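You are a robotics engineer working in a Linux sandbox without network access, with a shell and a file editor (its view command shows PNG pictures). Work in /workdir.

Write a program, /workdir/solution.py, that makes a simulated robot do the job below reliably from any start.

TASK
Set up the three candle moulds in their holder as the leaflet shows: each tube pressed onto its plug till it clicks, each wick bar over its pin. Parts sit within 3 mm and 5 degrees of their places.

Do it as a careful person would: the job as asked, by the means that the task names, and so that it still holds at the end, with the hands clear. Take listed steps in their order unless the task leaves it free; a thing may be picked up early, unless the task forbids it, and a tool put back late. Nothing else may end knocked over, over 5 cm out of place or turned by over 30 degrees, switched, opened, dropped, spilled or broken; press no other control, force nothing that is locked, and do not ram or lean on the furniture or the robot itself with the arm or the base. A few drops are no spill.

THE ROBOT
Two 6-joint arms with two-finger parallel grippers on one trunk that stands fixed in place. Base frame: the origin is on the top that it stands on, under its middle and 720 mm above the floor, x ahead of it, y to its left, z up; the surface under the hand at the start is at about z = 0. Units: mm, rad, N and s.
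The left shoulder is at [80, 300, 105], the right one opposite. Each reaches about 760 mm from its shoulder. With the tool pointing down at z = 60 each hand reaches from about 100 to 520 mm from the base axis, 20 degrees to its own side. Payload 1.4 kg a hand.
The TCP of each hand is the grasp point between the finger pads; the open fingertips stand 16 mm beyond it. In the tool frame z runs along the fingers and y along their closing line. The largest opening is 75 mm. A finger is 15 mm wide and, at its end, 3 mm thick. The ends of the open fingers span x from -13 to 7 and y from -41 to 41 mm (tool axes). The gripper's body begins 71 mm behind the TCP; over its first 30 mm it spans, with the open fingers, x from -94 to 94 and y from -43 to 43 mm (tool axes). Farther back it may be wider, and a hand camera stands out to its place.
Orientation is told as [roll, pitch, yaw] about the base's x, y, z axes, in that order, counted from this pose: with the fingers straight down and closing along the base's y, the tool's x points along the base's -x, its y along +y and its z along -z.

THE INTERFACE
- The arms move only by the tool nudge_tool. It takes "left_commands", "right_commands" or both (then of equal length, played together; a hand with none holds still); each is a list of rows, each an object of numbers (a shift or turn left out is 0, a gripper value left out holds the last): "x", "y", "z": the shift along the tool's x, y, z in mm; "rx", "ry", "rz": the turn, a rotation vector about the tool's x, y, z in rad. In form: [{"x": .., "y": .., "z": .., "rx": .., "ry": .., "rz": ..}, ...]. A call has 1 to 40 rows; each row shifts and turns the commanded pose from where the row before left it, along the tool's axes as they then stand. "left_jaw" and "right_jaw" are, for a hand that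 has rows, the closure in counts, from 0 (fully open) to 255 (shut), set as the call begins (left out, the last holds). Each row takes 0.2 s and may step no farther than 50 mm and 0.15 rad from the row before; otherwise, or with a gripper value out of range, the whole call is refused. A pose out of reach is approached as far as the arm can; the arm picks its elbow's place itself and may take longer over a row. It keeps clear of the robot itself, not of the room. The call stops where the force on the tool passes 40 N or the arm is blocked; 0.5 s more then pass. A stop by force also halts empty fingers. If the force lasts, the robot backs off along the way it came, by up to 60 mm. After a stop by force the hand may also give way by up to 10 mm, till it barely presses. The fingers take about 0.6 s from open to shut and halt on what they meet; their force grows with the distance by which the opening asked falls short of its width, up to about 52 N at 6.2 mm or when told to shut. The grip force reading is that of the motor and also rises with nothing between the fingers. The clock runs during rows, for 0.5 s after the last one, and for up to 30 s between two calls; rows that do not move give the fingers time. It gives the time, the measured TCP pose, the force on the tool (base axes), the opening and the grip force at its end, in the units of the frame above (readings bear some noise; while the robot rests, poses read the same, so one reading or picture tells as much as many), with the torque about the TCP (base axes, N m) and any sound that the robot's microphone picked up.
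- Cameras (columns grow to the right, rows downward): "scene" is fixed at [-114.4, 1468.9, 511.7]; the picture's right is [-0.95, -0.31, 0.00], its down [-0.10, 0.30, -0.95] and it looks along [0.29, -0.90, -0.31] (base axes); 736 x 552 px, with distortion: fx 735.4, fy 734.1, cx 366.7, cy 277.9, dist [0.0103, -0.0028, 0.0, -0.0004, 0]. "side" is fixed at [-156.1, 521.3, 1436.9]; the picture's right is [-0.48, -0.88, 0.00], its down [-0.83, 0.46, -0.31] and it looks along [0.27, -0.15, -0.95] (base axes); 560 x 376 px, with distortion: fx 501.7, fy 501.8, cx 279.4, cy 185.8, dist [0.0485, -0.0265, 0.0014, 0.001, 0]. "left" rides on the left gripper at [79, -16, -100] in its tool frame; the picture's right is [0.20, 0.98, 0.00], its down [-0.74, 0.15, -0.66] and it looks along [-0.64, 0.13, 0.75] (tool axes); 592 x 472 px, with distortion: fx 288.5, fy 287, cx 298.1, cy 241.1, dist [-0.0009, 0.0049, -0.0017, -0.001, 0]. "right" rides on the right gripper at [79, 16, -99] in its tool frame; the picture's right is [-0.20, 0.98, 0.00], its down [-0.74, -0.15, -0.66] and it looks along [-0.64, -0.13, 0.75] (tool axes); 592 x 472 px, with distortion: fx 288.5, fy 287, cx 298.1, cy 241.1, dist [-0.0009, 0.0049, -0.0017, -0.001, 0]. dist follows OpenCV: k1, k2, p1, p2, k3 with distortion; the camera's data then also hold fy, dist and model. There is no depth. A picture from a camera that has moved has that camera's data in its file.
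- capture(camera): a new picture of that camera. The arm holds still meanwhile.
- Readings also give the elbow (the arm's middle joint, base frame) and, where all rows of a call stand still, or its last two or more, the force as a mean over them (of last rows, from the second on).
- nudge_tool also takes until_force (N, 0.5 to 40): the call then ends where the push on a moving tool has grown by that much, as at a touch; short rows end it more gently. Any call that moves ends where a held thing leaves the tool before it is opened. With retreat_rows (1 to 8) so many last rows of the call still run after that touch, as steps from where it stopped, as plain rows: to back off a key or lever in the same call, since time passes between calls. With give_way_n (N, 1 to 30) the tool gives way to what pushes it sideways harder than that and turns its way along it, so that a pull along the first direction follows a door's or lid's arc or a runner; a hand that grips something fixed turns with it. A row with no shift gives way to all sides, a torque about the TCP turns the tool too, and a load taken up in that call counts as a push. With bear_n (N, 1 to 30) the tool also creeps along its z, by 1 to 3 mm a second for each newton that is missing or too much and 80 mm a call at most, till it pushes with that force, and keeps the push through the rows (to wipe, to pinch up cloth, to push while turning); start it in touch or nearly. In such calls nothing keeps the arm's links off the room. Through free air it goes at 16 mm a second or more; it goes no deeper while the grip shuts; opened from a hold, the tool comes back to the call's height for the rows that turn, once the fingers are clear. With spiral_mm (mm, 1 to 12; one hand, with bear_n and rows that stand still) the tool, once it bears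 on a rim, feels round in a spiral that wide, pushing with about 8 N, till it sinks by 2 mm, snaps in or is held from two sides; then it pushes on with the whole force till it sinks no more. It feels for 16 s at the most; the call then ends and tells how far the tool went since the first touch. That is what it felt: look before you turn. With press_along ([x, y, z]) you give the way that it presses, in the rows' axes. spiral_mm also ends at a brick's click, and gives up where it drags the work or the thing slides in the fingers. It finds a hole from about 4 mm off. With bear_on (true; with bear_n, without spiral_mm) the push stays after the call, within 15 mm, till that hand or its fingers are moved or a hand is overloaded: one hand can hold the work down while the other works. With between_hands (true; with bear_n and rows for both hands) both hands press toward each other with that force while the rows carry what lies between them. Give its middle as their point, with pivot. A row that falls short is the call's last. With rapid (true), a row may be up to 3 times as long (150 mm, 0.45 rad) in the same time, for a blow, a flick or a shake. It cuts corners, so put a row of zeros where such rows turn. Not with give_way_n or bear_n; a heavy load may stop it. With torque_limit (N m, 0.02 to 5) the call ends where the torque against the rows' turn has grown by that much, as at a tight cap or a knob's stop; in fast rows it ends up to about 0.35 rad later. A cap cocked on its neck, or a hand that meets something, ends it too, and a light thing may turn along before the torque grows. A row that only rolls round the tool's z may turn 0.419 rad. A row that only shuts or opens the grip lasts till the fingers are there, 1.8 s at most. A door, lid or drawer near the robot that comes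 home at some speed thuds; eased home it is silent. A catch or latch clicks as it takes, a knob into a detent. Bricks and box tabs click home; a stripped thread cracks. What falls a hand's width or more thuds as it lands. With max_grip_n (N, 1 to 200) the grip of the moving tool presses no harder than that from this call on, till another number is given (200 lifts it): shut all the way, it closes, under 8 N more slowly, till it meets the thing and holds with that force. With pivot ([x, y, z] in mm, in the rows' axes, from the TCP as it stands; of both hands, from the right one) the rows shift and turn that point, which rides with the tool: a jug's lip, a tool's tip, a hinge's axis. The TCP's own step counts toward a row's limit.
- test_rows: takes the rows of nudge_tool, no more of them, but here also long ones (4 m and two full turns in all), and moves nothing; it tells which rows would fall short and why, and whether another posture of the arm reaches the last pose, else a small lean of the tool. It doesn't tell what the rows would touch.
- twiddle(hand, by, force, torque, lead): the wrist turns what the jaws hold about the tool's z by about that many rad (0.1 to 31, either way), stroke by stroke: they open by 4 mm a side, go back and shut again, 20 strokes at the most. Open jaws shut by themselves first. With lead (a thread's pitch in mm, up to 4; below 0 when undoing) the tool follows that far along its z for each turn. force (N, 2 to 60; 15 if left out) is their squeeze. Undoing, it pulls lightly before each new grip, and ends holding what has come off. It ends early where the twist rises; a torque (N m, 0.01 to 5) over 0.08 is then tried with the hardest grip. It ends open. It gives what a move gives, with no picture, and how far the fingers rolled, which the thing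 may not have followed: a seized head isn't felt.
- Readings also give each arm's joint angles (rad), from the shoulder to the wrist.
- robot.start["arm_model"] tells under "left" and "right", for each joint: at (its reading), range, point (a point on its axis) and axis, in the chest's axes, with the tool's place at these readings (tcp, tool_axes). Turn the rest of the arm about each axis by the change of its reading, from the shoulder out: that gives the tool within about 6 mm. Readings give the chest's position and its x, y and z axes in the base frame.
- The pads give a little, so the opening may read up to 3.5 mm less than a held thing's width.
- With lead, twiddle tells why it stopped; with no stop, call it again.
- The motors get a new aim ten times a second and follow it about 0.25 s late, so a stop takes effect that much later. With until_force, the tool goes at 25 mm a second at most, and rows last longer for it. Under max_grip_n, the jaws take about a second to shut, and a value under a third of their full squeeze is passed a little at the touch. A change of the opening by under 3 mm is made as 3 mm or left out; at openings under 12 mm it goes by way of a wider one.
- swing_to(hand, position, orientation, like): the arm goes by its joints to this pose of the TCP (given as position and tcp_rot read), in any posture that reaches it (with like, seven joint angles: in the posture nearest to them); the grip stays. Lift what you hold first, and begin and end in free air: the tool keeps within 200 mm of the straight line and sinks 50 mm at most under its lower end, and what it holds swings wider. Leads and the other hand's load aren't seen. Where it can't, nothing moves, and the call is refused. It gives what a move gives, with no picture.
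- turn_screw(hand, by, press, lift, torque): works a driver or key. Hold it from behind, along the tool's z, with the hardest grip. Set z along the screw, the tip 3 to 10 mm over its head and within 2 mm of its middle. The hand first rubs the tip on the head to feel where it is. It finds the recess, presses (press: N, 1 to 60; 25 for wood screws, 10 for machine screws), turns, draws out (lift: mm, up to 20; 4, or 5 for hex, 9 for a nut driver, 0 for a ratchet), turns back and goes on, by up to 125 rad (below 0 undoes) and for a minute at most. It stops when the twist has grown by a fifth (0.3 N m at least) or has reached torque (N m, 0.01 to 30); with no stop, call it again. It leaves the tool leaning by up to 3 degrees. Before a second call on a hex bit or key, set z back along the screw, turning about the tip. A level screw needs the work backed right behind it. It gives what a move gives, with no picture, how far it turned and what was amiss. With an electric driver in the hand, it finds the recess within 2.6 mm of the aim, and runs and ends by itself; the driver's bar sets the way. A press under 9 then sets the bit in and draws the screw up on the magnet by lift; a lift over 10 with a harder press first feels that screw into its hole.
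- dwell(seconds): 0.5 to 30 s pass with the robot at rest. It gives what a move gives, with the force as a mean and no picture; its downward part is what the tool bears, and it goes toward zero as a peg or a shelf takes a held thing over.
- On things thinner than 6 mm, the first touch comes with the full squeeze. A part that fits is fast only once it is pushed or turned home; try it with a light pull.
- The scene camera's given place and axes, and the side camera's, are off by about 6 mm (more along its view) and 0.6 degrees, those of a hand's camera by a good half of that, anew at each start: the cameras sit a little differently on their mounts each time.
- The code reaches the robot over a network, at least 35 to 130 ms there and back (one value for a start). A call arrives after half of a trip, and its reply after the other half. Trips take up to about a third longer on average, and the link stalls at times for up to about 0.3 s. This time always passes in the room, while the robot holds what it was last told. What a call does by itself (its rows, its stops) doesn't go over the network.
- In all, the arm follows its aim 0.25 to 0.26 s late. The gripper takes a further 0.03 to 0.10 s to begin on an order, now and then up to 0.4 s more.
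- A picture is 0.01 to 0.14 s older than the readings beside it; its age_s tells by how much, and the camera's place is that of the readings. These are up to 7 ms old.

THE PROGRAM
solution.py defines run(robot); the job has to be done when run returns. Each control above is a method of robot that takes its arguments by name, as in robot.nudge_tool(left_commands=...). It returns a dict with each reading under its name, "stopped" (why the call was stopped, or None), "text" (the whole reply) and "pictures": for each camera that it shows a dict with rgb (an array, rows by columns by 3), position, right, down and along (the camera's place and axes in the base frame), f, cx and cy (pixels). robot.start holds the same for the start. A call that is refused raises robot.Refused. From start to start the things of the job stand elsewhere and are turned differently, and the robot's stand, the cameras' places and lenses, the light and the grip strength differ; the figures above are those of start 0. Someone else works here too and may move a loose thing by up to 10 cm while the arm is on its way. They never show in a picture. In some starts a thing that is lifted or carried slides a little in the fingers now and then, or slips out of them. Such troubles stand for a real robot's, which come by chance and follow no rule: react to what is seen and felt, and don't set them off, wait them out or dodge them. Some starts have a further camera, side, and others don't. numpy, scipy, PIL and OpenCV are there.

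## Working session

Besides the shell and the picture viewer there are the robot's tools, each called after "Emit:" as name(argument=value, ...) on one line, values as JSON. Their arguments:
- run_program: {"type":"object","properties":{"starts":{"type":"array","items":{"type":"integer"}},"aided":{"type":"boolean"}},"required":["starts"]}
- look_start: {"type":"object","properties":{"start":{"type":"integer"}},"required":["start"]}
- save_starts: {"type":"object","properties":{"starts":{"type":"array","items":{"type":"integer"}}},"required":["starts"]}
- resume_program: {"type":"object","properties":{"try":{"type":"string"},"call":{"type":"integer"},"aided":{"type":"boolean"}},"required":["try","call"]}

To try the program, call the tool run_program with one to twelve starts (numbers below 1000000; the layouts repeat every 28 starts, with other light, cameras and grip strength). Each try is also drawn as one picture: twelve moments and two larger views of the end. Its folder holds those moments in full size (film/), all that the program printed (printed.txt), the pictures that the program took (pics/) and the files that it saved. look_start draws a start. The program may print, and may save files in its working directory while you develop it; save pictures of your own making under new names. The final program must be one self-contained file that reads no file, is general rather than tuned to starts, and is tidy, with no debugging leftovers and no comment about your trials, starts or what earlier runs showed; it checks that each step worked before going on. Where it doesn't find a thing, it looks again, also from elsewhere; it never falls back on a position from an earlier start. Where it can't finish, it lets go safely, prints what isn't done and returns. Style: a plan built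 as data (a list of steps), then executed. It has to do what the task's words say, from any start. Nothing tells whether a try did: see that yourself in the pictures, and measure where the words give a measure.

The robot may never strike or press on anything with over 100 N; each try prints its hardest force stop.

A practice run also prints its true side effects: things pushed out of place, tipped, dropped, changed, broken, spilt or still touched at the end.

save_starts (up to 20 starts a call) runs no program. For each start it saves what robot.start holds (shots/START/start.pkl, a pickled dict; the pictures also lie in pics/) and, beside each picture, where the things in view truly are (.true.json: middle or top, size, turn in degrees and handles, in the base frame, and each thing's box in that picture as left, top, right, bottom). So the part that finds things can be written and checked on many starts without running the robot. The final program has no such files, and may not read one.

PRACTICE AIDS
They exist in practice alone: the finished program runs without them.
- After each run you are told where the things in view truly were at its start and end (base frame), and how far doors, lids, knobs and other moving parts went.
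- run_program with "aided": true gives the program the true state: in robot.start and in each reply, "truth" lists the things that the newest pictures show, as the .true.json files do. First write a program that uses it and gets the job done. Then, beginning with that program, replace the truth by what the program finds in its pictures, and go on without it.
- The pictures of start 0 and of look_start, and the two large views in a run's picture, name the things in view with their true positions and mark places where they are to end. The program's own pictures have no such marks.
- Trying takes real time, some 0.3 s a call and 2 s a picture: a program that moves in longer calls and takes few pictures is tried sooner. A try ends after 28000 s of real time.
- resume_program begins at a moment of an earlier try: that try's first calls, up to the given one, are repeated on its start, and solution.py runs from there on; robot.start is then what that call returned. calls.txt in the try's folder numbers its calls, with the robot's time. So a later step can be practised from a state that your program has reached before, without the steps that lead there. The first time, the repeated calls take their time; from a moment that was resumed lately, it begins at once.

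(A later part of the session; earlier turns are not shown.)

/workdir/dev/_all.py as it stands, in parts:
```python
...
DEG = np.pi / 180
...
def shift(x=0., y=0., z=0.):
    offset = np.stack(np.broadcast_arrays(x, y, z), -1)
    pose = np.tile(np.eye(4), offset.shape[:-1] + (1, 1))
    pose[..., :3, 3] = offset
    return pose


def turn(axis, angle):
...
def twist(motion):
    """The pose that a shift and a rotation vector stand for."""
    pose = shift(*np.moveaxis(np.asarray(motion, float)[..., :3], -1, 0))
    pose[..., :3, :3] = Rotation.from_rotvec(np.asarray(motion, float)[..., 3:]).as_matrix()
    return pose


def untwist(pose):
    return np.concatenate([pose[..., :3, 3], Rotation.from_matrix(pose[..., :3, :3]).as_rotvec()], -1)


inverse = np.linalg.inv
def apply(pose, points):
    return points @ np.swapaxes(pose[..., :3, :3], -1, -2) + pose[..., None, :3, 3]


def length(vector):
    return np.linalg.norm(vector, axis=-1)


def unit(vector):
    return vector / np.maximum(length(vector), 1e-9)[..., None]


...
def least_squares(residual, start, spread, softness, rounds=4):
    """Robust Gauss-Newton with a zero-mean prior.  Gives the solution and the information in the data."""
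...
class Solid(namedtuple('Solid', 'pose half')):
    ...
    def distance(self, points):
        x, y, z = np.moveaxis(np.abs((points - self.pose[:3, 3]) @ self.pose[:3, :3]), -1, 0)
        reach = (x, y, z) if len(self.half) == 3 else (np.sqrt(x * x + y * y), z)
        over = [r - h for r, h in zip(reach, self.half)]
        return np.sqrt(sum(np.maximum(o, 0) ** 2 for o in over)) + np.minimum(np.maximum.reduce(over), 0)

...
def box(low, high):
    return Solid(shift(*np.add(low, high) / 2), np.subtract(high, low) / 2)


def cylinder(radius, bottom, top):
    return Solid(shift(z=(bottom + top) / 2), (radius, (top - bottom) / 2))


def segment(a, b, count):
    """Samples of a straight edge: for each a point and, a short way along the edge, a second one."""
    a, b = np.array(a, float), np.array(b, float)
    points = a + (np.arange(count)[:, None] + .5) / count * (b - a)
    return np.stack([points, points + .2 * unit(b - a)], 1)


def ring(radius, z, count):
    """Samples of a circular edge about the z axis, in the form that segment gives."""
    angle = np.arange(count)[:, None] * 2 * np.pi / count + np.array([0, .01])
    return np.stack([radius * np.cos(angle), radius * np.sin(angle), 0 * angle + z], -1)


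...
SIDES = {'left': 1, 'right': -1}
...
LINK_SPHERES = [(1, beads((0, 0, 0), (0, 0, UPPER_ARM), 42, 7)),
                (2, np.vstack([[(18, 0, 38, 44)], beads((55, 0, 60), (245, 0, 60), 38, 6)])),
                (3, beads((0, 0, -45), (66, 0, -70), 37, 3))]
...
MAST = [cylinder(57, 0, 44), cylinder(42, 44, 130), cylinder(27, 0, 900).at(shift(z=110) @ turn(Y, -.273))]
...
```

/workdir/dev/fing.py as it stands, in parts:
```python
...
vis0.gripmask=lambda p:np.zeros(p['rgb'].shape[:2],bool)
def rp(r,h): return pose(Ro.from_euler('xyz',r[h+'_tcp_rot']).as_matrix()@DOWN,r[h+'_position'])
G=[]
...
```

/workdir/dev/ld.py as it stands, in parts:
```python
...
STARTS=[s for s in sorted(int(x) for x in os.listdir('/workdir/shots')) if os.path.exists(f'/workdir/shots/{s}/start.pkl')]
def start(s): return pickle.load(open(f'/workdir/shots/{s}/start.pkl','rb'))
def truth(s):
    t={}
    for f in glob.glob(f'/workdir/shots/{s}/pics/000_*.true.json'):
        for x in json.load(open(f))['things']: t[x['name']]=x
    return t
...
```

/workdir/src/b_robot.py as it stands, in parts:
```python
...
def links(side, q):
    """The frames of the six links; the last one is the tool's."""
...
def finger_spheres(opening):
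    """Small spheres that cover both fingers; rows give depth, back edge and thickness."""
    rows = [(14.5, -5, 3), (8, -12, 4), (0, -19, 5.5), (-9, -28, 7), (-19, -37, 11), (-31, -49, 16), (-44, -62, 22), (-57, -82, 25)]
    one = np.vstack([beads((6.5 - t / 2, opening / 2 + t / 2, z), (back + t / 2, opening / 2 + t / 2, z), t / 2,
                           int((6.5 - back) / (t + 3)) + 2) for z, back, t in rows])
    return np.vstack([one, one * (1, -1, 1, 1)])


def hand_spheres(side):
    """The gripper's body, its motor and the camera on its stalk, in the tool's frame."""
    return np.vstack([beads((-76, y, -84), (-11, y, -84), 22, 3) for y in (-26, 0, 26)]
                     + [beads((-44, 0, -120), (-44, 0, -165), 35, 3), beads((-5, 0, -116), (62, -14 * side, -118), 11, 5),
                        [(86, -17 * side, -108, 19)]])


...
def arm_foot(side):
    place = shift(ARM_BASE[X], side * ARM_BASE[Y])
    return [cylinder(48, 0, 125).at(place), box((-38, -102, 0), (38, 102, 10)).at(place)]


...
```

View /workdir/pics/a.png

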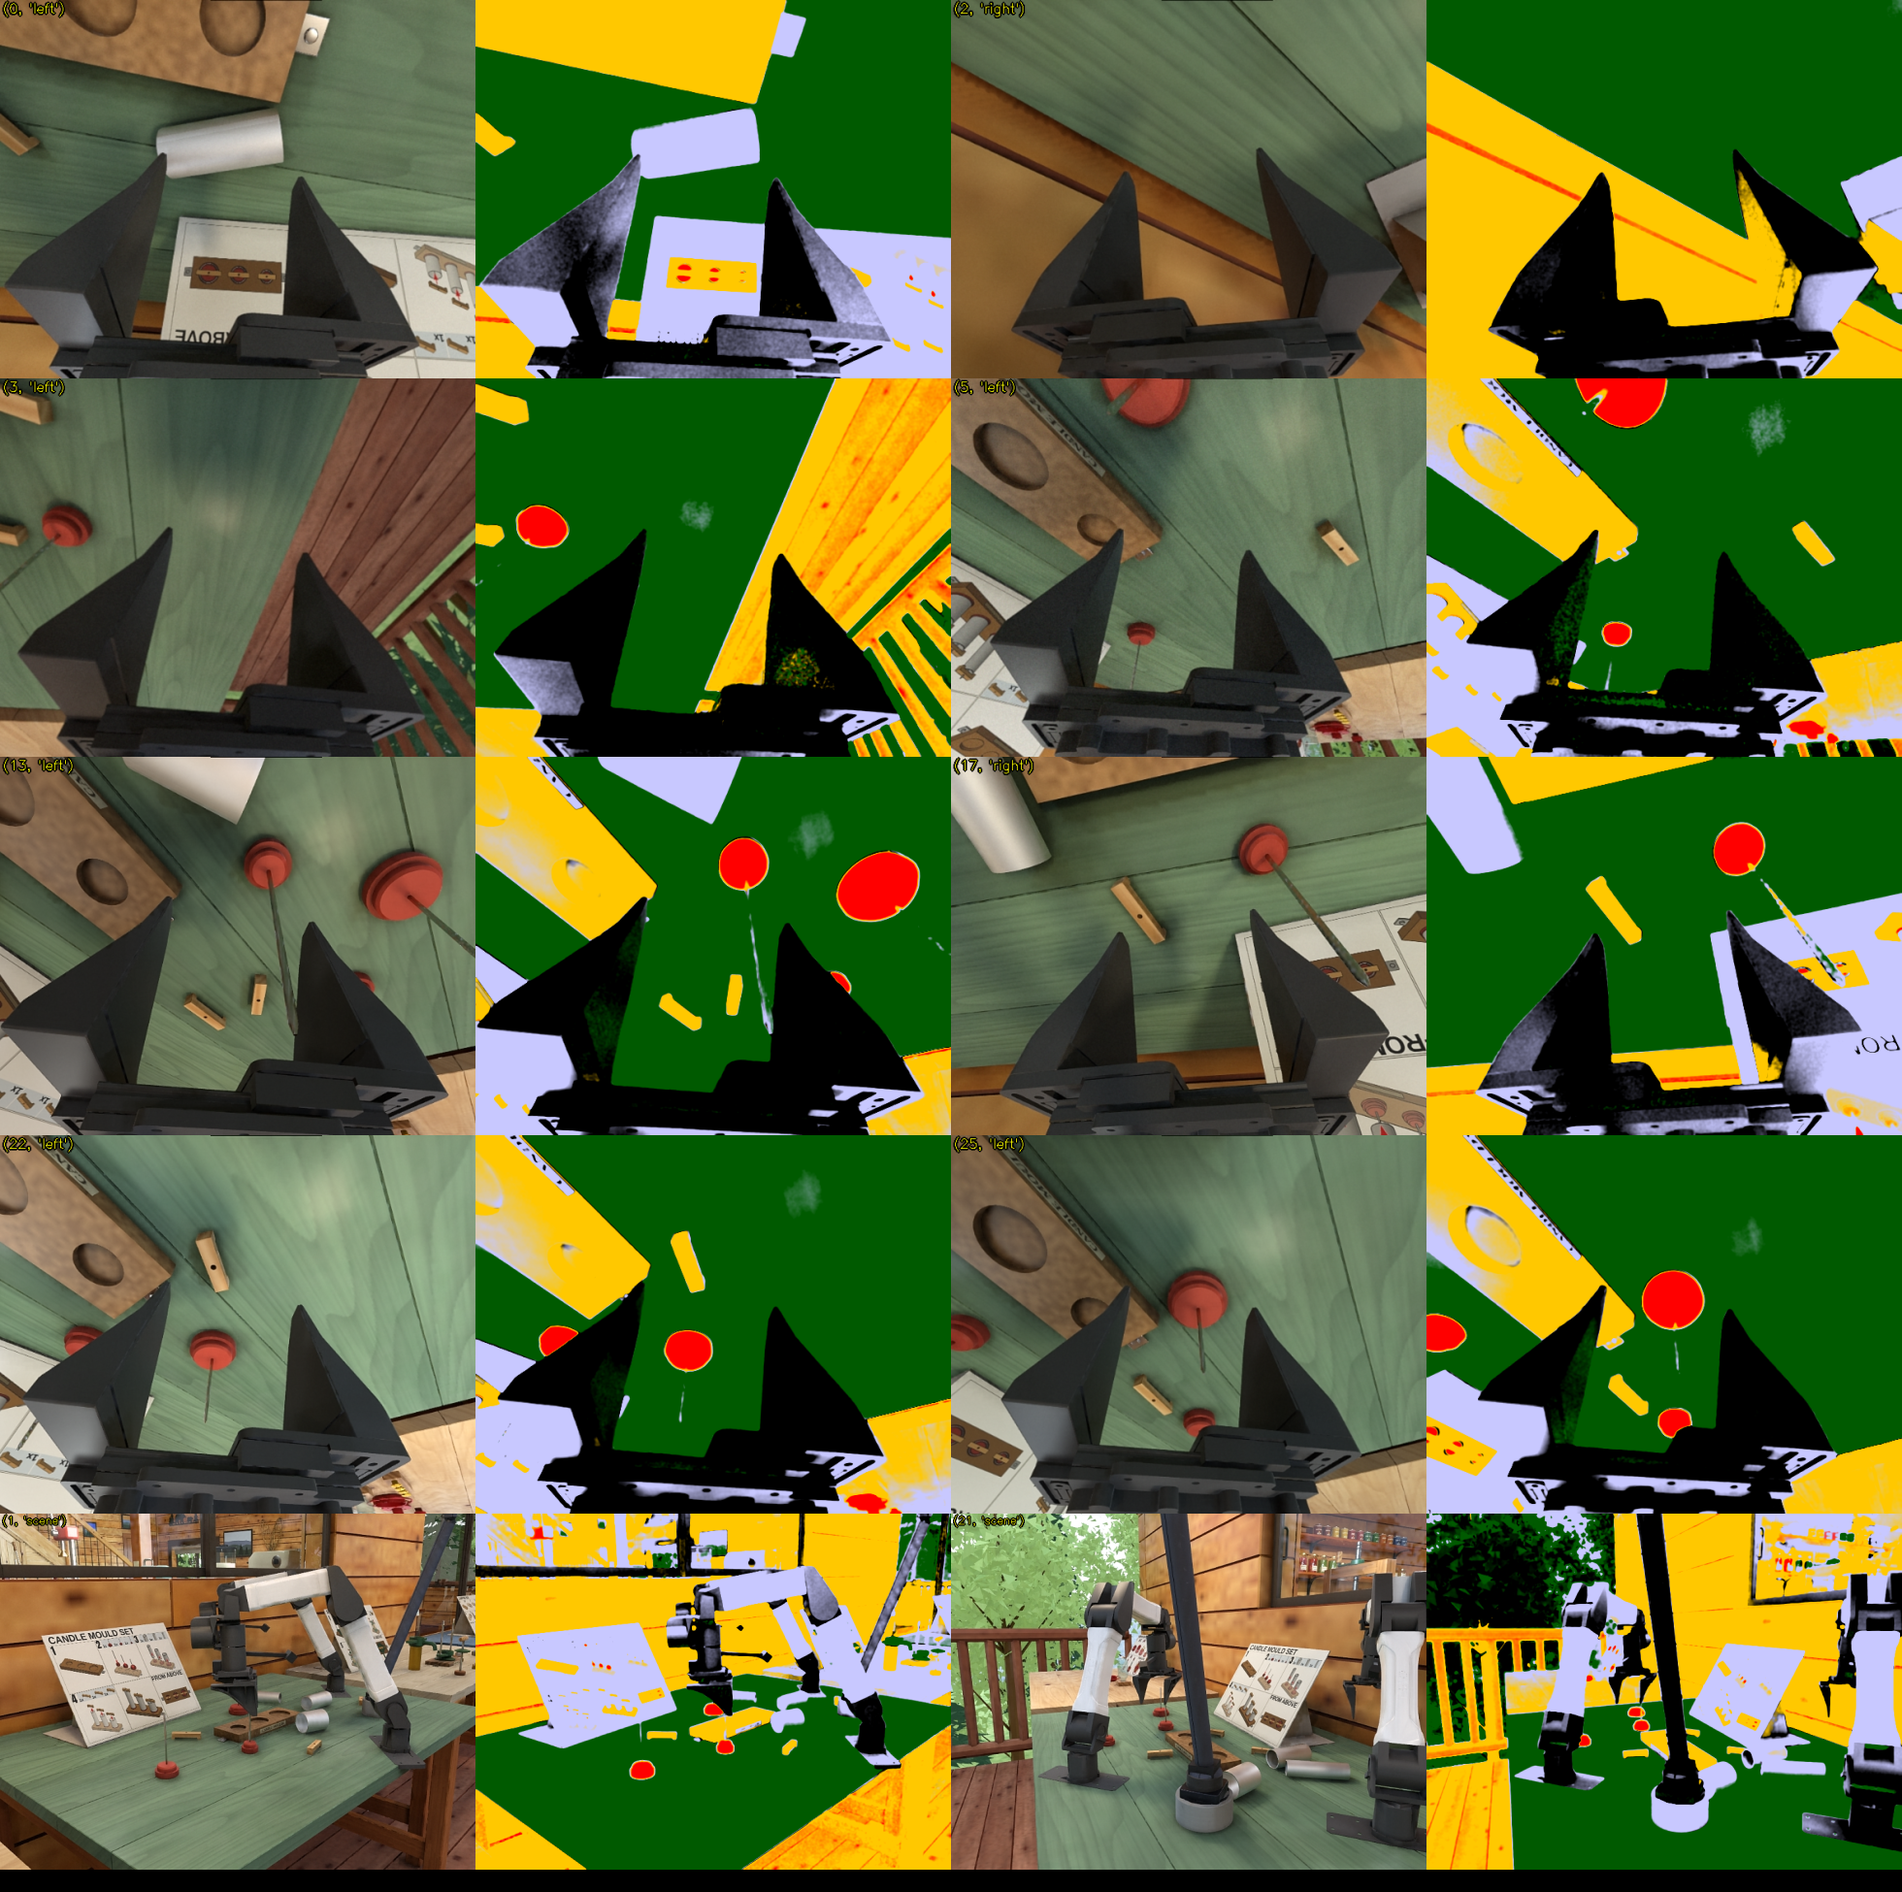

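```bash
cd /workdir; cat > src/c_things.py <<'E'
# ---------------------------------------------------------------- the things on the table

Mould = namedtuple('Mould', 'name bar_name pocket_x plug_radius tube_length')
MOULDS = [Mould('slim', 'short', 85., 20., 130.), Mould('middle', 'middle', 0., 25., 100.),
          Mould('stout', 'long', -90., 30., 70.)]
HOLDER_TOP, POCKET_FLOOR = 22., 12.
FLANGE, SPIGOT, PIN_RADIUS, PIN_OVER_TUBE = 13., 23., 1.5, 24.
BAR_WIDTH, BAR_HEIGHT, BAR_FOOT = 14., 17., 7.
TABLE, RED, WOOD, GREY = range(4)  # the colours that are told apart


def box_edges(low, high, counts):
    """Samples of a box's edges; counts gives their number along x, y and z."""
    corners = np.array(list(itertools.product(*zip(low, high))), float)
    return np.vstack([segment(a, b, counts[np.argmax(a != b)])
                      for a, b in itertools.combinations(corners, 2) if np.sum(a != b) == 1])


def flanks(radius, bottom, top, eye, count):
    """Samples of the two lines where the side of a cylinder turns away from the eye."""
    half = np.arccos(min(1, radius / np.hypot(eye[X], eye[Y])))
    angles = np.arctan2(eye[Y], eye[X]) + np.array([-half, half])
    return np.vstack([segment((x, y, bottom), (x, y, top), count)
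                      for x, y in zip(radius * np.cos(angles), radius * np.sin(angles))])


class Thing:
    """Its shape is given in its own frame: solids that fill it, and the edges that an eye may see."""
    pose = None

    def solids_at(self, pose=None):
        return [solid.at(self.pose if pose is None else pose) for solid in self.solids]

    def hull(self):
        """Points whose convex hull is the patch of its colour."""
        return np.vstack([solid.corners() for solid in self.solids if min(solid.half) > PIN_RADIUS])


class Holder(Thing):
    """The origin lies under the middle pocket, and x points to the slim one."""
    name, colour = 'holder', WOOD
    low, high = (-140, -45, 0), (130, 45, HOLDER_TOP)
    solids = [box(low, high)]

    def edges(self, eye):
        rims = [ring(mould.plug_radius + 1, HOLDER_TOP, 40) + (mould.pocket_x, 0, 0) for mould in MOULDS]
        return np.vstack([box_edges(self.low, self.high, (44, 18, 4))] + rims)


class Leaflet(Thing):
    """A board that leans back on a foot; it faces along its -y."""
    name, colour = 'leaflet', GREY
    slope = np.arctan2(265, 136)
    solids = [box((-210, 0, -25), (210, 298, 0)).at(shift(y=-96) @ turn(X, slope)), box((-210, -20, 0), (210, 97, 130))]


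class Part(Thing):
    """A loose part.  While it is held, grip is its pose in the tool's frame."""
    grip, done = None, False

    def __init__(self, mould):
        self.mould = mould
        self.tube_radius = mould.plug_radius - 2.5


class Plug(Part):
    """The origin is the middle of its underside, and z runs up the pin."""
    colour, width = RED, 2 * PIN_RADIUS

    def __init__(self, mould):
        super().__init__(mould)
        self.name = f'{mould.name} plug'
        self.height = FLANGE + mould.tube_length + PIN_OVER_TUBE
        radius = mould.plug_radius
        self.solids = [cylinder(radius, 0, FLANGE), cylinder(radius - 4.5, FLANGE, 20), cylinder(radius - 6, 20, SPIGOT),
                       cylinder(PIN_RADIUS, SPIGOT, self.height)]
        self.rests = [np.eye(4)]

    def edges(self, eye):
        radius = self.mould.plug_radius
        return np.vstack([ring(radius, 1, 48), ring(radius, FLANGE, 48), ring(radius - 4.5, 20, 48),
                          flanks(radius, 2, FLANGE - 1, eye, 5)])


class Tube(Part):
    """The origin is its middle, and z is its axis."""
    colour = GREY

    def __init__(self, mould):
        super().__init__(mould)
        self.name = f'{mould.name} tube'
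        self.width, self.half = 2 * self.tube_radius, mould.tube_length / 2
        self.solids = [cylinder(self.tube_radius, -self.half, self.half)]
        self.rests = [shift(z=self.half), shift(z=self.tube_radius) @ turn(Y, np.pi / 2)]

    def edges(self, eye):
        return np.vstack([ring(self.tube_radius, z, 56) for z in (-self.half, self.half)]
                         + [flanks(self.tube_radius, 2 - self.half, self.half - 2, eye, 30)])


class Bar(Part):
    """The origin lies under the hole, level with the soles of its feet, and x runs along it."""
    colour, width = WOOD, BAR_WIDTH

    def __init__(self, mould):
        super().__init__(mould)
        self.name = f'{mould.bar_name} bar'
        x, y = self.tube_radius + 9.5, BAR_WIDTH / 2
        self.solids = [box((-x, -y, BAR_FOOT), (x, y, BAR_HEIGHT)),
                       box((-x, -y, 0), (8 - x, y, BAR_FOOT)), box((x - 8, -y, 0), (x, y, BAR_FOOT))]
        self.rests = [np.eye(4)]
        profile = [(-x, 0), (-x, BAR_HEIGHT), (x, BAR_HEIGHT), (x, 0), (x - 8, 0), (x - 8, BAR_FOOT), (8 - x, BAR_FOOT), (8 - x, 0)]
        lines = [((a[0], side, a[1]), (b[0], side, b[1])) for side in (-y, y) for a, b in zip(profile, np.roll(profile, 1, 0))]
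        lines += [((a[0], -y, a[1]), (a[0], y, a[1])) for a in profile[:4]]
        self.samples = np.vstack([segment(a, b, int(length(np.subtract(a, b)) ** .5 * 2)) for a, b in lines]
                                 + [ring(2.3, BAR_HEIGHT, 12)])

    def edges(self, eye):
        return self.samples


E
cat > src/d_vision.py <<'E'
# ---------------------------------------------------------------- seeing

Fit = namedtuple('Fit', 'pose support count information')
MAP_STEP = 4.
MAP_X, MAP_Y = np.arange(-400, 1000, MAP_STEP), np.arange(-1000, 1000, MAP_STEP)
MAP = np.stack(np.meshgrid(MAP_X, MAP_Y), -1)


def ramp(value, low, high):
    return np.clip((value - low) / (high - low), 0, 1)


def camera_pose(picture):
    pose = shift(*picture['position'])
    pose[:3, :3] = Rotation.from_matrix(np.transpose([picture[k] for k in ('right', 'down', 'along')])).as_matrix()
    return pose


def sample(image, pixels, outside=cv2.BORDER_CONSTANT):
    return cv2.remap(image, pixels.astype(np.float32), None, cv2.INTER_LINEAR, borderMode=outside)


class Shot:
    """A picture with its camera's pose.  In free, the pixels that show the robot are cleared."""
    arm = None

    def __init__(self, picture, pose):
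        self.rgb, self.pose = picture['rgb'], pose
        self.focal = np.array([picture['f'], picture.get('fy', picture['f'])])
        self.centre = np.array([picture['cx'], picture['cy']])
        self.distortion = np.array(picture.get('dist', [0.] * 5))
        self.free = np.ones(self.rgb.shape[:2], np.uint8)
        self.free[:3] = 0
        self.colours = self.tell_colours()

    def project(self, points):
        """Pixels of points in the base frame; those behind the camera land far outside the picture."""
        local = (points - self.pose[:3, 3]) @ self.pose[:3, :3]
        x, y = np.moveaxis(np.clip(local[..., :2] / np.maximum(local[..., 2:], 1e-3), -30, 30), -1, 0)
        k1, k2, p1, p2, k3 = self.distortion
        r = np.minimum(x * x + y * y, 2)
        gain = 1 + r * (k1 + r * (k2 + r * k3))
        u, v = np.clip(x, -1.5, 1.5), np.clip(y, -1.5, 1.5)
        return np.stack([x * gain + 2 * p1 * u * v + p2 * (r + 2 * u * u),
                         y * gain + 2 * p2 * u * v + p1 * (r + 2 * v * v)], -1) * self.focal + self.centre

    def ray(self, pixel):
        return self.pose[:3, :3] @ np.append((pixel - self.centre) / self.focal, 1)

    def pixel_size(self, points):
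        return length(points - self.pose[:3, 3]) / self.focal[0]

    def shows(self, points):
        return sample(self.free, np.atleast_3d(self.project(points)[None]).reshape(-1, points.shape[-2], 2)).reshape(points.shape[:-1]) > 0

    def tell_colours(self):
        """How well each pixel matches each colour (0 to 255), judged against the table's green."""
        red, green, blue = cv2.split(np.log(cv2.GaussianBlur(self.rgb.astype(np.float32), (0, 0), 1.) + 8))
        tints = np.dstack([red - green, blue - green, green])
        seen = sample(tints, self.project(np.dstack([MAP, 0 * MAP[..., 0]])[::2, ::2])).reshape(-1, 3)
        seen = np.vstack([seen[(seen[:, 0] < -.03) & (seen[:, 1] < -.1) & (seen[:, 1] > -.42)], [(-.16, -.25, 4.8)] * 30])
        u, v, light = np.moveaxis(tints - np.median(seen, 0).astype(np.float32), -1, 0)
        is_red = ramp(u + .5 * v, .55, .8)
        warm = ramp(u - .6 * v, .22, .34) * ramp(u, .13, .25)
        off_table = ramp(u + .4 * v, .08, .17)
        shares = [(1 - off_table) * (1 - warm) * ramp(v, -.3, -.2), is_red, warm * (1 - is_red),
                  off_table * (1 - warm) * ramp(light, -.75, -.45)]
        return [(255 * share).astype(np.uint8) for share in shares]

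    def outline(self, points):
        return cv2.convexHull(self.project(points).astype(np.float32))[:, 0]

    def without(self, hulls, margin):
        """A copy of free in which these convex shapes are cleared as well, with a margin in pixels."""
        free = self.free.copy()
        for points in hulls:
            points = points[(points - self.pose[:3, 3]) @ self.pose[:3, Z] > 5]
            if len(points) > 2:
                polygon = np.round(self.outline(points)).astype(np.int32)
                cv2.fillConvexPoly(free, polygon, 0)
                cv2.polylines(free, [polygon], True, 0, 2 * margin + 1)
        return free

    def hide_spheres(self, spheres):
        for pixel, radius, depth in zip(self.project(spheres[:, :3]), spheres[:, 3],
                                        (spheres[:, :3] - self.pose[:3, 3]) @ self.pose[:3, Z]):
            if depth > radius and length((pixel - self.centre) / self.focal) < 2:
                stretch = np.hypot(1, length((pixel - self.centre) / self.focal))
                cv2.circle(self.free, pixel.astype(int).tolist(), int((radius + 6) * stretch * self.focal[0] / depth), 0, -1)

    def find_edges(self, samples, reach):
        """Looks across each edge sample for a step in colour.  Gives which have one, its pixel and the normal."""
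        pixels = self.project(samples)
        along = unit(pixels[:, 1] - pixels[:, 0])
        normal, pixels = along @ [[0, 1], [-1, 0]], pixels[:, 0]
        offsets = np.arange(-reach - 1.5, reach + 1.6, .5)
        lines = pixels[:, None] + offsets[:, None] * normal[:, None]
        image = self.rgb.astype(np.float32)
        profile = sum(sample(image, lines + k * along[:, None], cv2.BORDER_REPLICATE) for k in (-1.6, -.5, .5, 1.6)) / 4
        profile = profile @ np.array([[1, 1, 1], [6, -6, 0], [0, 4.5, -4.5]]).T / 3 / (profile.mean((1, 2)) + 12)[:, None, None]
        profile = (profile[:, :-2] + 2 * profile[:, 1:-1] + profile[:, 2:]) / 4
        step, offsets = length(profile[:, 3:] - profile[:, :-3]), offsets[2:-3] + .25
        before, at, after = step[:, :-2], step[:, 1:-1], step[:, 2:]
        peaks = at * (at >= before) * (at > after)
        best = np.arange(len(at)), np.argmax(np.minimum(peaks, .3) * np.exp(-.5 * (offsets[1:-1] / reach) ** 2), 1)
        offset = offsets[1:-1][best[1]] + .25 * np.clip((before - after)[best] / np.minimum((before + after - 2 * at)[best], -1e-6), -1, 1)
        found = peaks[best] > .07
        return found, (pixels + offset[:, None] * normal)[found], normal[found]

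    def visible_edges(self, thing, pose, others):
        """The samples of a thing's edges, in its own frame, that nothing hides."""
        eye = self.pose[:3, 3]
        samples = thing.edges(apply(inverse(pose), eye[None])[0])
        points = apply(pose, samples[:, 0])
        clear = self.shows(points)
        if self.arm:
            size = self.rgb.shape[1::-1]
            clear |= (apply(inverse(self.tool), points)[:, X] > 9) & (length(points - self.tool[:3, 3]) < 70) & np.all(
                np.abs(self.project(points) - np.divide(size, 2)) < np.divide(size, 2) - 4, 1)
        travel = np.r_[.4, 1, 2, 3.5, 5.5, np.arange(8, 230, 6.)]
        sight = points[:, None] + travel[:, None] * unit(eye - points)[:, None]
        within = travel < length(eye - points)[:, None]
        for solids, margin in ((thing.solids_at(pose), -.04), (others, np.where(travel < 12, -.04, 1.5))):
            for solid in solids:
                clear &= ~np.any((solid.distance(sight) < margin) & within, 1)
        return samples[clear & (points[:, Z] > pose[Z, 3] - 300)]

    def fit(self, thing, pose, spread, others=(), frame=None, reaches=(5, 3, 2, 2), prior=None):
        """Moves a thing onto its edges in the picture.

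        It may leave its prior pose (else the given one) by about spread, along and about the axes of frame.
        """
        prior = pose if prior is None else prior
        frame = shift(*prior[:3, 3]) if frame is None else frame
        inner = inverse(frame) @ prior
        motion = untwist(inverse(frame) @ pose @ inverse(inner))
        for reach in reaches:
            samples = self.visible_edges(thing, pose, others)
            if len(samples) < 12:
                return Fit(pose, 0, 0, None)
            found, pixels, normal = self.find_edges(apply(pose, samples), reach)
            points = apply(inner, samples[found, 0])

            def residual(x):
                return np.sum((self.project(apply(frame @ twist(x), points)) - pixels) * normal, 1) / .6

            motion, information = least_squares(residual, motion, np.array(spread, float), reach / 2.5)
            pose = frame @ twist(motion) @ inner
        count = np.sum(np.abs(residual(motion)) < 1.4)
        return Fit(pose, count / len(samples), count, information)

    def overlap(self, thing, poses, free, reach=0):
        """Slides each pose level by up to reach (mm) to where its silhouette best fills a patch of its colour.

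        Gives the best overlap (0 to 1) and its pose.
        """
        hull, best = thing.hull(), (0., poses[0])
        colour = self.colours[thing.colour] * free
        for pose in poses:
            points = apply(pose, hull)
            middle = points.mean(0)
            polygon, size = self.outline(points), self.pixel_size(middle)
            if np.ptp(polygon, axis=0).max() > 900:
                continue
            band, slack = int(np.clip(11 / size, 4, 14)), int(reach / size)
            corner = np.floor(polygon.min(0)).astype(int) - band
            inside = np.zeros(np.ceil(polygon.max(0) - corner + band + 1).astype(int)[::-1], np.uint8)
            cv2.fillConvexPoly(inside, np.round(16 * (polygon - corner)).astype(np.int32), 1, shift=4)
            around = cv2.dilate(inside, np.ones((2 * band + 1,) * 2))
            move, extent = np.c_[np.eye(2), slack - corner], tuple(np.add(inside.shape[::-1], 2 * slack))
            patch, window = (cv2.warpAffine(image, move, extent) for image in (colour, free))
            hit, near, seen = (cv2.matchTemplate(a, b, cv2.TM_CCORR) for a, b in ((patch, inside), (patch, around), (window, inside)))
            score = hit / (255 * (.75 * seen + .25 * inside.sum()) + near - hit + 1)
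            row, column = np.unravel_index(np.argmax(score), score.shape)
            if score[row, column] > best[0]:
                rays = [self.ray(self.project(middle) + offset) for offset in ((0, 0), (column - slack, row - slack))]
                old, new = (ray * (middle[Z] - self.pose[Z, 3]) / min(ray[Z], -.05) for ray in rays)
                best = float(score[row, column]), shift(*(new - old)[:2]) @ pose
        return best


def colour_map(shots, colour, height, frees=None):
    """From above: the share of the shots that show this colour at this height, and how well they see the place."""
    points = np.dstack([MAP, np.full(MAP.shape[:2], height)])
    votes = weights = 0
    for shot, free in zip(shots, frees or [shot.free for shot in shots]):
        pixels, size = shot.project(points), shot.pixel_size(points)
        weight = sample(free, pixels) * np.clip((shot.pose[Z, 3] - height) / (size * shot.focal[0]), 0, 1) / np.maximum(size, 1.2) ** 2
        votes, weights = votes + weight * sample(shot.colours[colour], pixels) / 255, weights + weight
    return (votes / (weights + .004)).astype(np.float32), weights


def best_place(shots, probes, headings):
    """Finds a big thing.  Each probe gives a colour, a height, a weight and a rectangle in the thing's frame."""
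    maps = {key: colour_map(shots, *key)[0] for key in {probe[:2] for probe in probes}}
    cells, best = np.stack(np.meshgrid(*[np.arange(-70, 71) * MAP_STEP] * 2), -1), (-np.inf, None)
    for heading in headings:
        local, kernels = cells @ turn(Z, heading)[:2, :2], dict.fromkeys(maps, 0)
        for colour, height, weight, low, high in probes:
            inside = np.all((local >= low) & (local <= high), -1)
            kernels[colour, height] += weight * inside / inside.sum()
        score = sum(cv2.filter2D(maps[key], -1, kernels[key], borderType=cv2.BORDER_CONSTANT) for key in maps)
        cell = np.unravel_index(np.argmax(score), score.shape)
        if score[cell] > best[0]:
            best = score[cell], shift(*MAP[cell]) @ turn(Z, heading)
    return best


HOLDER_PROBES = [(WOOD, 18, 2.6, (-135, -45), (135, 45)), (WOOD, 18, -1.6, (-135, -45), (135, 45))]
HOLDER_PROBES = [(WOOD, 18, 2.2, (-135, -45), (135, 45)), (WOOD, 18, -2.6, (-175, -85), (175, 85)),
                 (TABLE, 18, .5, (-135, 60), (135, 100)), (TABLE, 18, .5, (-135, -100), (135, -60))]
LEAFLET_PROBES = [(TABLE, 0, .3, (-210, -130), (210, -106))] + [
    probe for z in (25, 135, 240) for y in [-96 + z / np.tan(Leaflet.slope)]
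    for probe in ((GREY, z, .25, (-205, y - 4), (205, y + 4)),
                  (GREY, z, -.06, (-260, y - 4), (-220, y + 4)), (GREY, z, -.06, (220, y - 4), (260, y + 4)))]


E
python3 - <<'E'
s=open('/workdir/src/d_vision.py').read()
s=s.replace("HOLDER_PROBES = [(WOOD, 18, 2.6, (-135, -45), (135, 45)), (WOOD, 18, -1.6, (-135, -45), (135, 45))]\n","")
s=s.replace("return sample(self.free, np.atleast_3d(self.project(points)[None]).reshape(-1, points.shape[-2], 2)).reshape(points.shape[:-1]) > 0","return sample(self.free, self.project(points)[None])[0] > 0")
s=s.replace("return samples[clear & (points[:, Z] > pose[Z, 3] - 300)]","return samples[clear]")
open('/workdir/src/d_vision.py','w').write(s)
E
cat > dev/t.py <<'E'
from ld import *
ims=[]
for s in STARTS:
    st=start(s);sh={}
    sp=[]
    for h,sd in SIDES.items():
        F=links(sd,np.array(st[h+'_joint angles'])[[0,1,3,4,5,6]])
        sp+=[np.c_[apply(F[l],a[:,:3]),a[:,3]] for l,a in LINK_SPHERES+[(5,hand_spheres(sd)),(5,finger_spheres(75))]]
    for c in ('scene','side'):
        p=st['pictures'][c];x=sh[c]=Shot(p,camera_pose(p));x.hide_spheres(np.vstack(sp));x.free=x.without([m.corners() for m in MAST+arm_foot(1)+arm_foot(-1)],2)
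    t0=time.time();o=''
    for use in (['scene'],['scene','side']):
        L=[sh[c] for c in use]
        a,H=best_place(L,HOLDER_PROBES,np.arange(0,180,6)*DEG);b,Lf=best_place(L,LEAFLET_PROBES,np.arange(0,360,6)*DEG)
        t=truth(s).get('leaflet');yaw=lambda T:np.arctan2(T[1,0],T[0,0])/DEG
        o+=f" | H {a:.2f} {H[:2,3]} {yaw(H):.0f} L {b:.2f} "+(f"{Lf[:2,3]-t['centre'][:2]} {(yaw(Lf)-t['yaw']+180)%360-180:.0f}" if t else f"?{Lf[:2,3]} {yaw(Lf):.0f}")
    print(s,o,round(time.time()-t0,1))
E
python3 dev/t.py
```

```text
0  | H 1.45 [332. 256.] 90 L 0.99 [-11.  54.] 1 | H 1.43 [336. 192.] 96 L 0.95 [ 5. 26.] 1 3.7
1  | H 1.20 [780. 680.] 132 L 0.97 [14.  4.] -3 | H 1.38 [376. 116.] 48 L 0.98 [2. 0.] -3 3.5
2  | H 1.61 [304. 128.] 42 L 1.01 ?[648. 112.] -144 | H 1.71 [300. 124.] 42 L 1.02 ?[648.  88.] -150 3.6
3  | H 1.52 [404. -12.] 0 L 0.98 [20. 36.] 1 | H 1.50 [400. -16.] 0 L 0.94 [ 8. 20.] 1 3.7
4  | H 1.18 [356. 160.] 48 L 0.95 [9. 1.] -6 | H 1.47 [376. 184.] 48 L 0.99 [5. 9.] 0 3.7
5  | H 1.42 [456. 208.] 48 L 0.84 [40. 52.] -3 | H 1.51 [444. 196.] 48 L 0.99 [4. 8.] -3 3.8
6  | H 1.32 [ 276. -284.] 84 L 0.68 [-97.  46.] -29 | H 1.42 [ 276. -276.] 84 L 0.91 [-5.  2.] 1 3.7
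7  | H 1.48 [300. 192.] 48 L 0.88 [ 9. 39.] 10 | H 1.62 [280. 168.] 48 L 0.95 [-3.  3.] -2 3.9
9  | H 1.25 [400. 148.] 48 L 0.87 [ 5. 40.] 0 | H 1.49 [372. 116.] 48 L 0.95 [ 5. 16.] 0 3.8
10  | H 1.75 [344. 216.] 90 L 0.79 ?[644. 304.] -90 | H 1.76 [336. 196.] 90 L 0.93 ?[648. 276.] -90 3.8
11  | H 1.21 [372. 136.] 42 L 1.01 [-13.  38.] 0 | H 1.64 [364. 120.] 42 L 1.02 [-21.  14.] 0 3.8
12  | H 1.55 [384. 128.] 48 L 0.83 [15. 27.] -1 | H 1.69 [376. 120.] 48 L 0.96 [ 7. 11.] -1 3.9
13  | H 1.02 [ 220. -144.] 6 L 0.83 [-33. -27.] 1 | H 1.35 [316.  56.] 48 L 0.94 [-13. -15.] 1 3.7
14  | H 1.19 [ 288. -276.] 90 L 0.63 [-267. -232.] 131 | H 1.51 [ 284. -248.] 90 L 0.95 [-3.  8.] -1 3.7
15  | H 1.15 [280.  56.] 54 L 0.96 [-26.  22.] 2 | H 1.55 [356. 116.] 42 L 1.00 [-14.   2.] 2 3.8
16  | H 1.36 [372. 196.] 48 L 0.87 [-15.  15.] -1 | H 1.59 [372. 188.] 48 L 0.99 [-11.  11.] -1 3.8
17  | H 1.74 [ 284. -236.] 90 L 0.64 [ -7. 188.] -29 | H 1.68 [ 280. -236.] 90 L 0.93 [-7.  0.] 1 3.9
18  | H 1.62 [364.  20.] 0 L 1.01 [16. 14.] 6 | H 1.67 [348.  20.] 0 L 1.00 [16. 14.] 6 3.8
19  | H 0.98 [-236. -172.] 138 L 0.78 [-147.  -27.] -4 | H 1.18 [232.  40.] 42 L 0.90 [-11.   1.] 2 3.8
20  | H 1.50 [416. 136.] 42 L 0.68 [-10. -37.] -2 | H 1.48 [380. 104.] 42 L 0.88 [  2. -25.] -2 4.1
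21  | H 1.10 [172. 632.] 48 L 0.76 [-74. -11.] -5 | H 1.73 [300. 116.] 48 L 0.93 [2. 1.] 1 4.1
22  | H 1.87 [352.  96.] 42 L 1.00 [-17.  -4.] -3 | H 1.86 [356. 100.] 42 L 1.01 [-9.  0.] -3 4.0
23  | H 1.45 [364. 200.] 48 L 0.87 [-15.  55.] 6 | H 1.45 [360. 196.] 48 L 0.96 [-19.  15.] 0 4.1
24  | H 0.97 [ 280. -220.] 162 L 0.79 [37. 45.] -14 | H 1.17 [404. 148.] 42 L 0.95 [-19.  17.] -2 4.4
25  | H 1.48 [388. 144.] 42 L 0.82 ?[812. 132.] -156 | H 1.62 [388. 144.] 42 L 0.98 ?[816. 124.] -144 4.5
26  | H 1.69 [320. -28.] 0 L 0.91 [3. 9.] 3 | H 1.71 [296. -32.] 0 L 0.96 [3. 9.] 3 4.5
27  | H 1.14 [ 288. -196.] 126 L 0.72 [   0. -134.] 32 | H 1.25 [ 280. -260.] 90 L 0.97 [-16.  -2.] 2 4.5
28  | H 1.58 [328. 232.] 90 L 0.95 [-19.  30.] 1 | H 1.59 [328. 216.] 90 L 0.96 [-7.  6.] 1 4.7
29  | H 1.00 [ 288. -136.] 162 L 0.90 [-58. -24.] -3 | H 1.74 [364. 108.] 42 L 0.96 [-22.  -8.] -3 4.5
36  | H 1.66 [316. -32.] 0 L 0.90 [8. 8.] 5 | H 1.75 [288. -36.] 0 L 1.00 [0. 4.] -1 4.3
```

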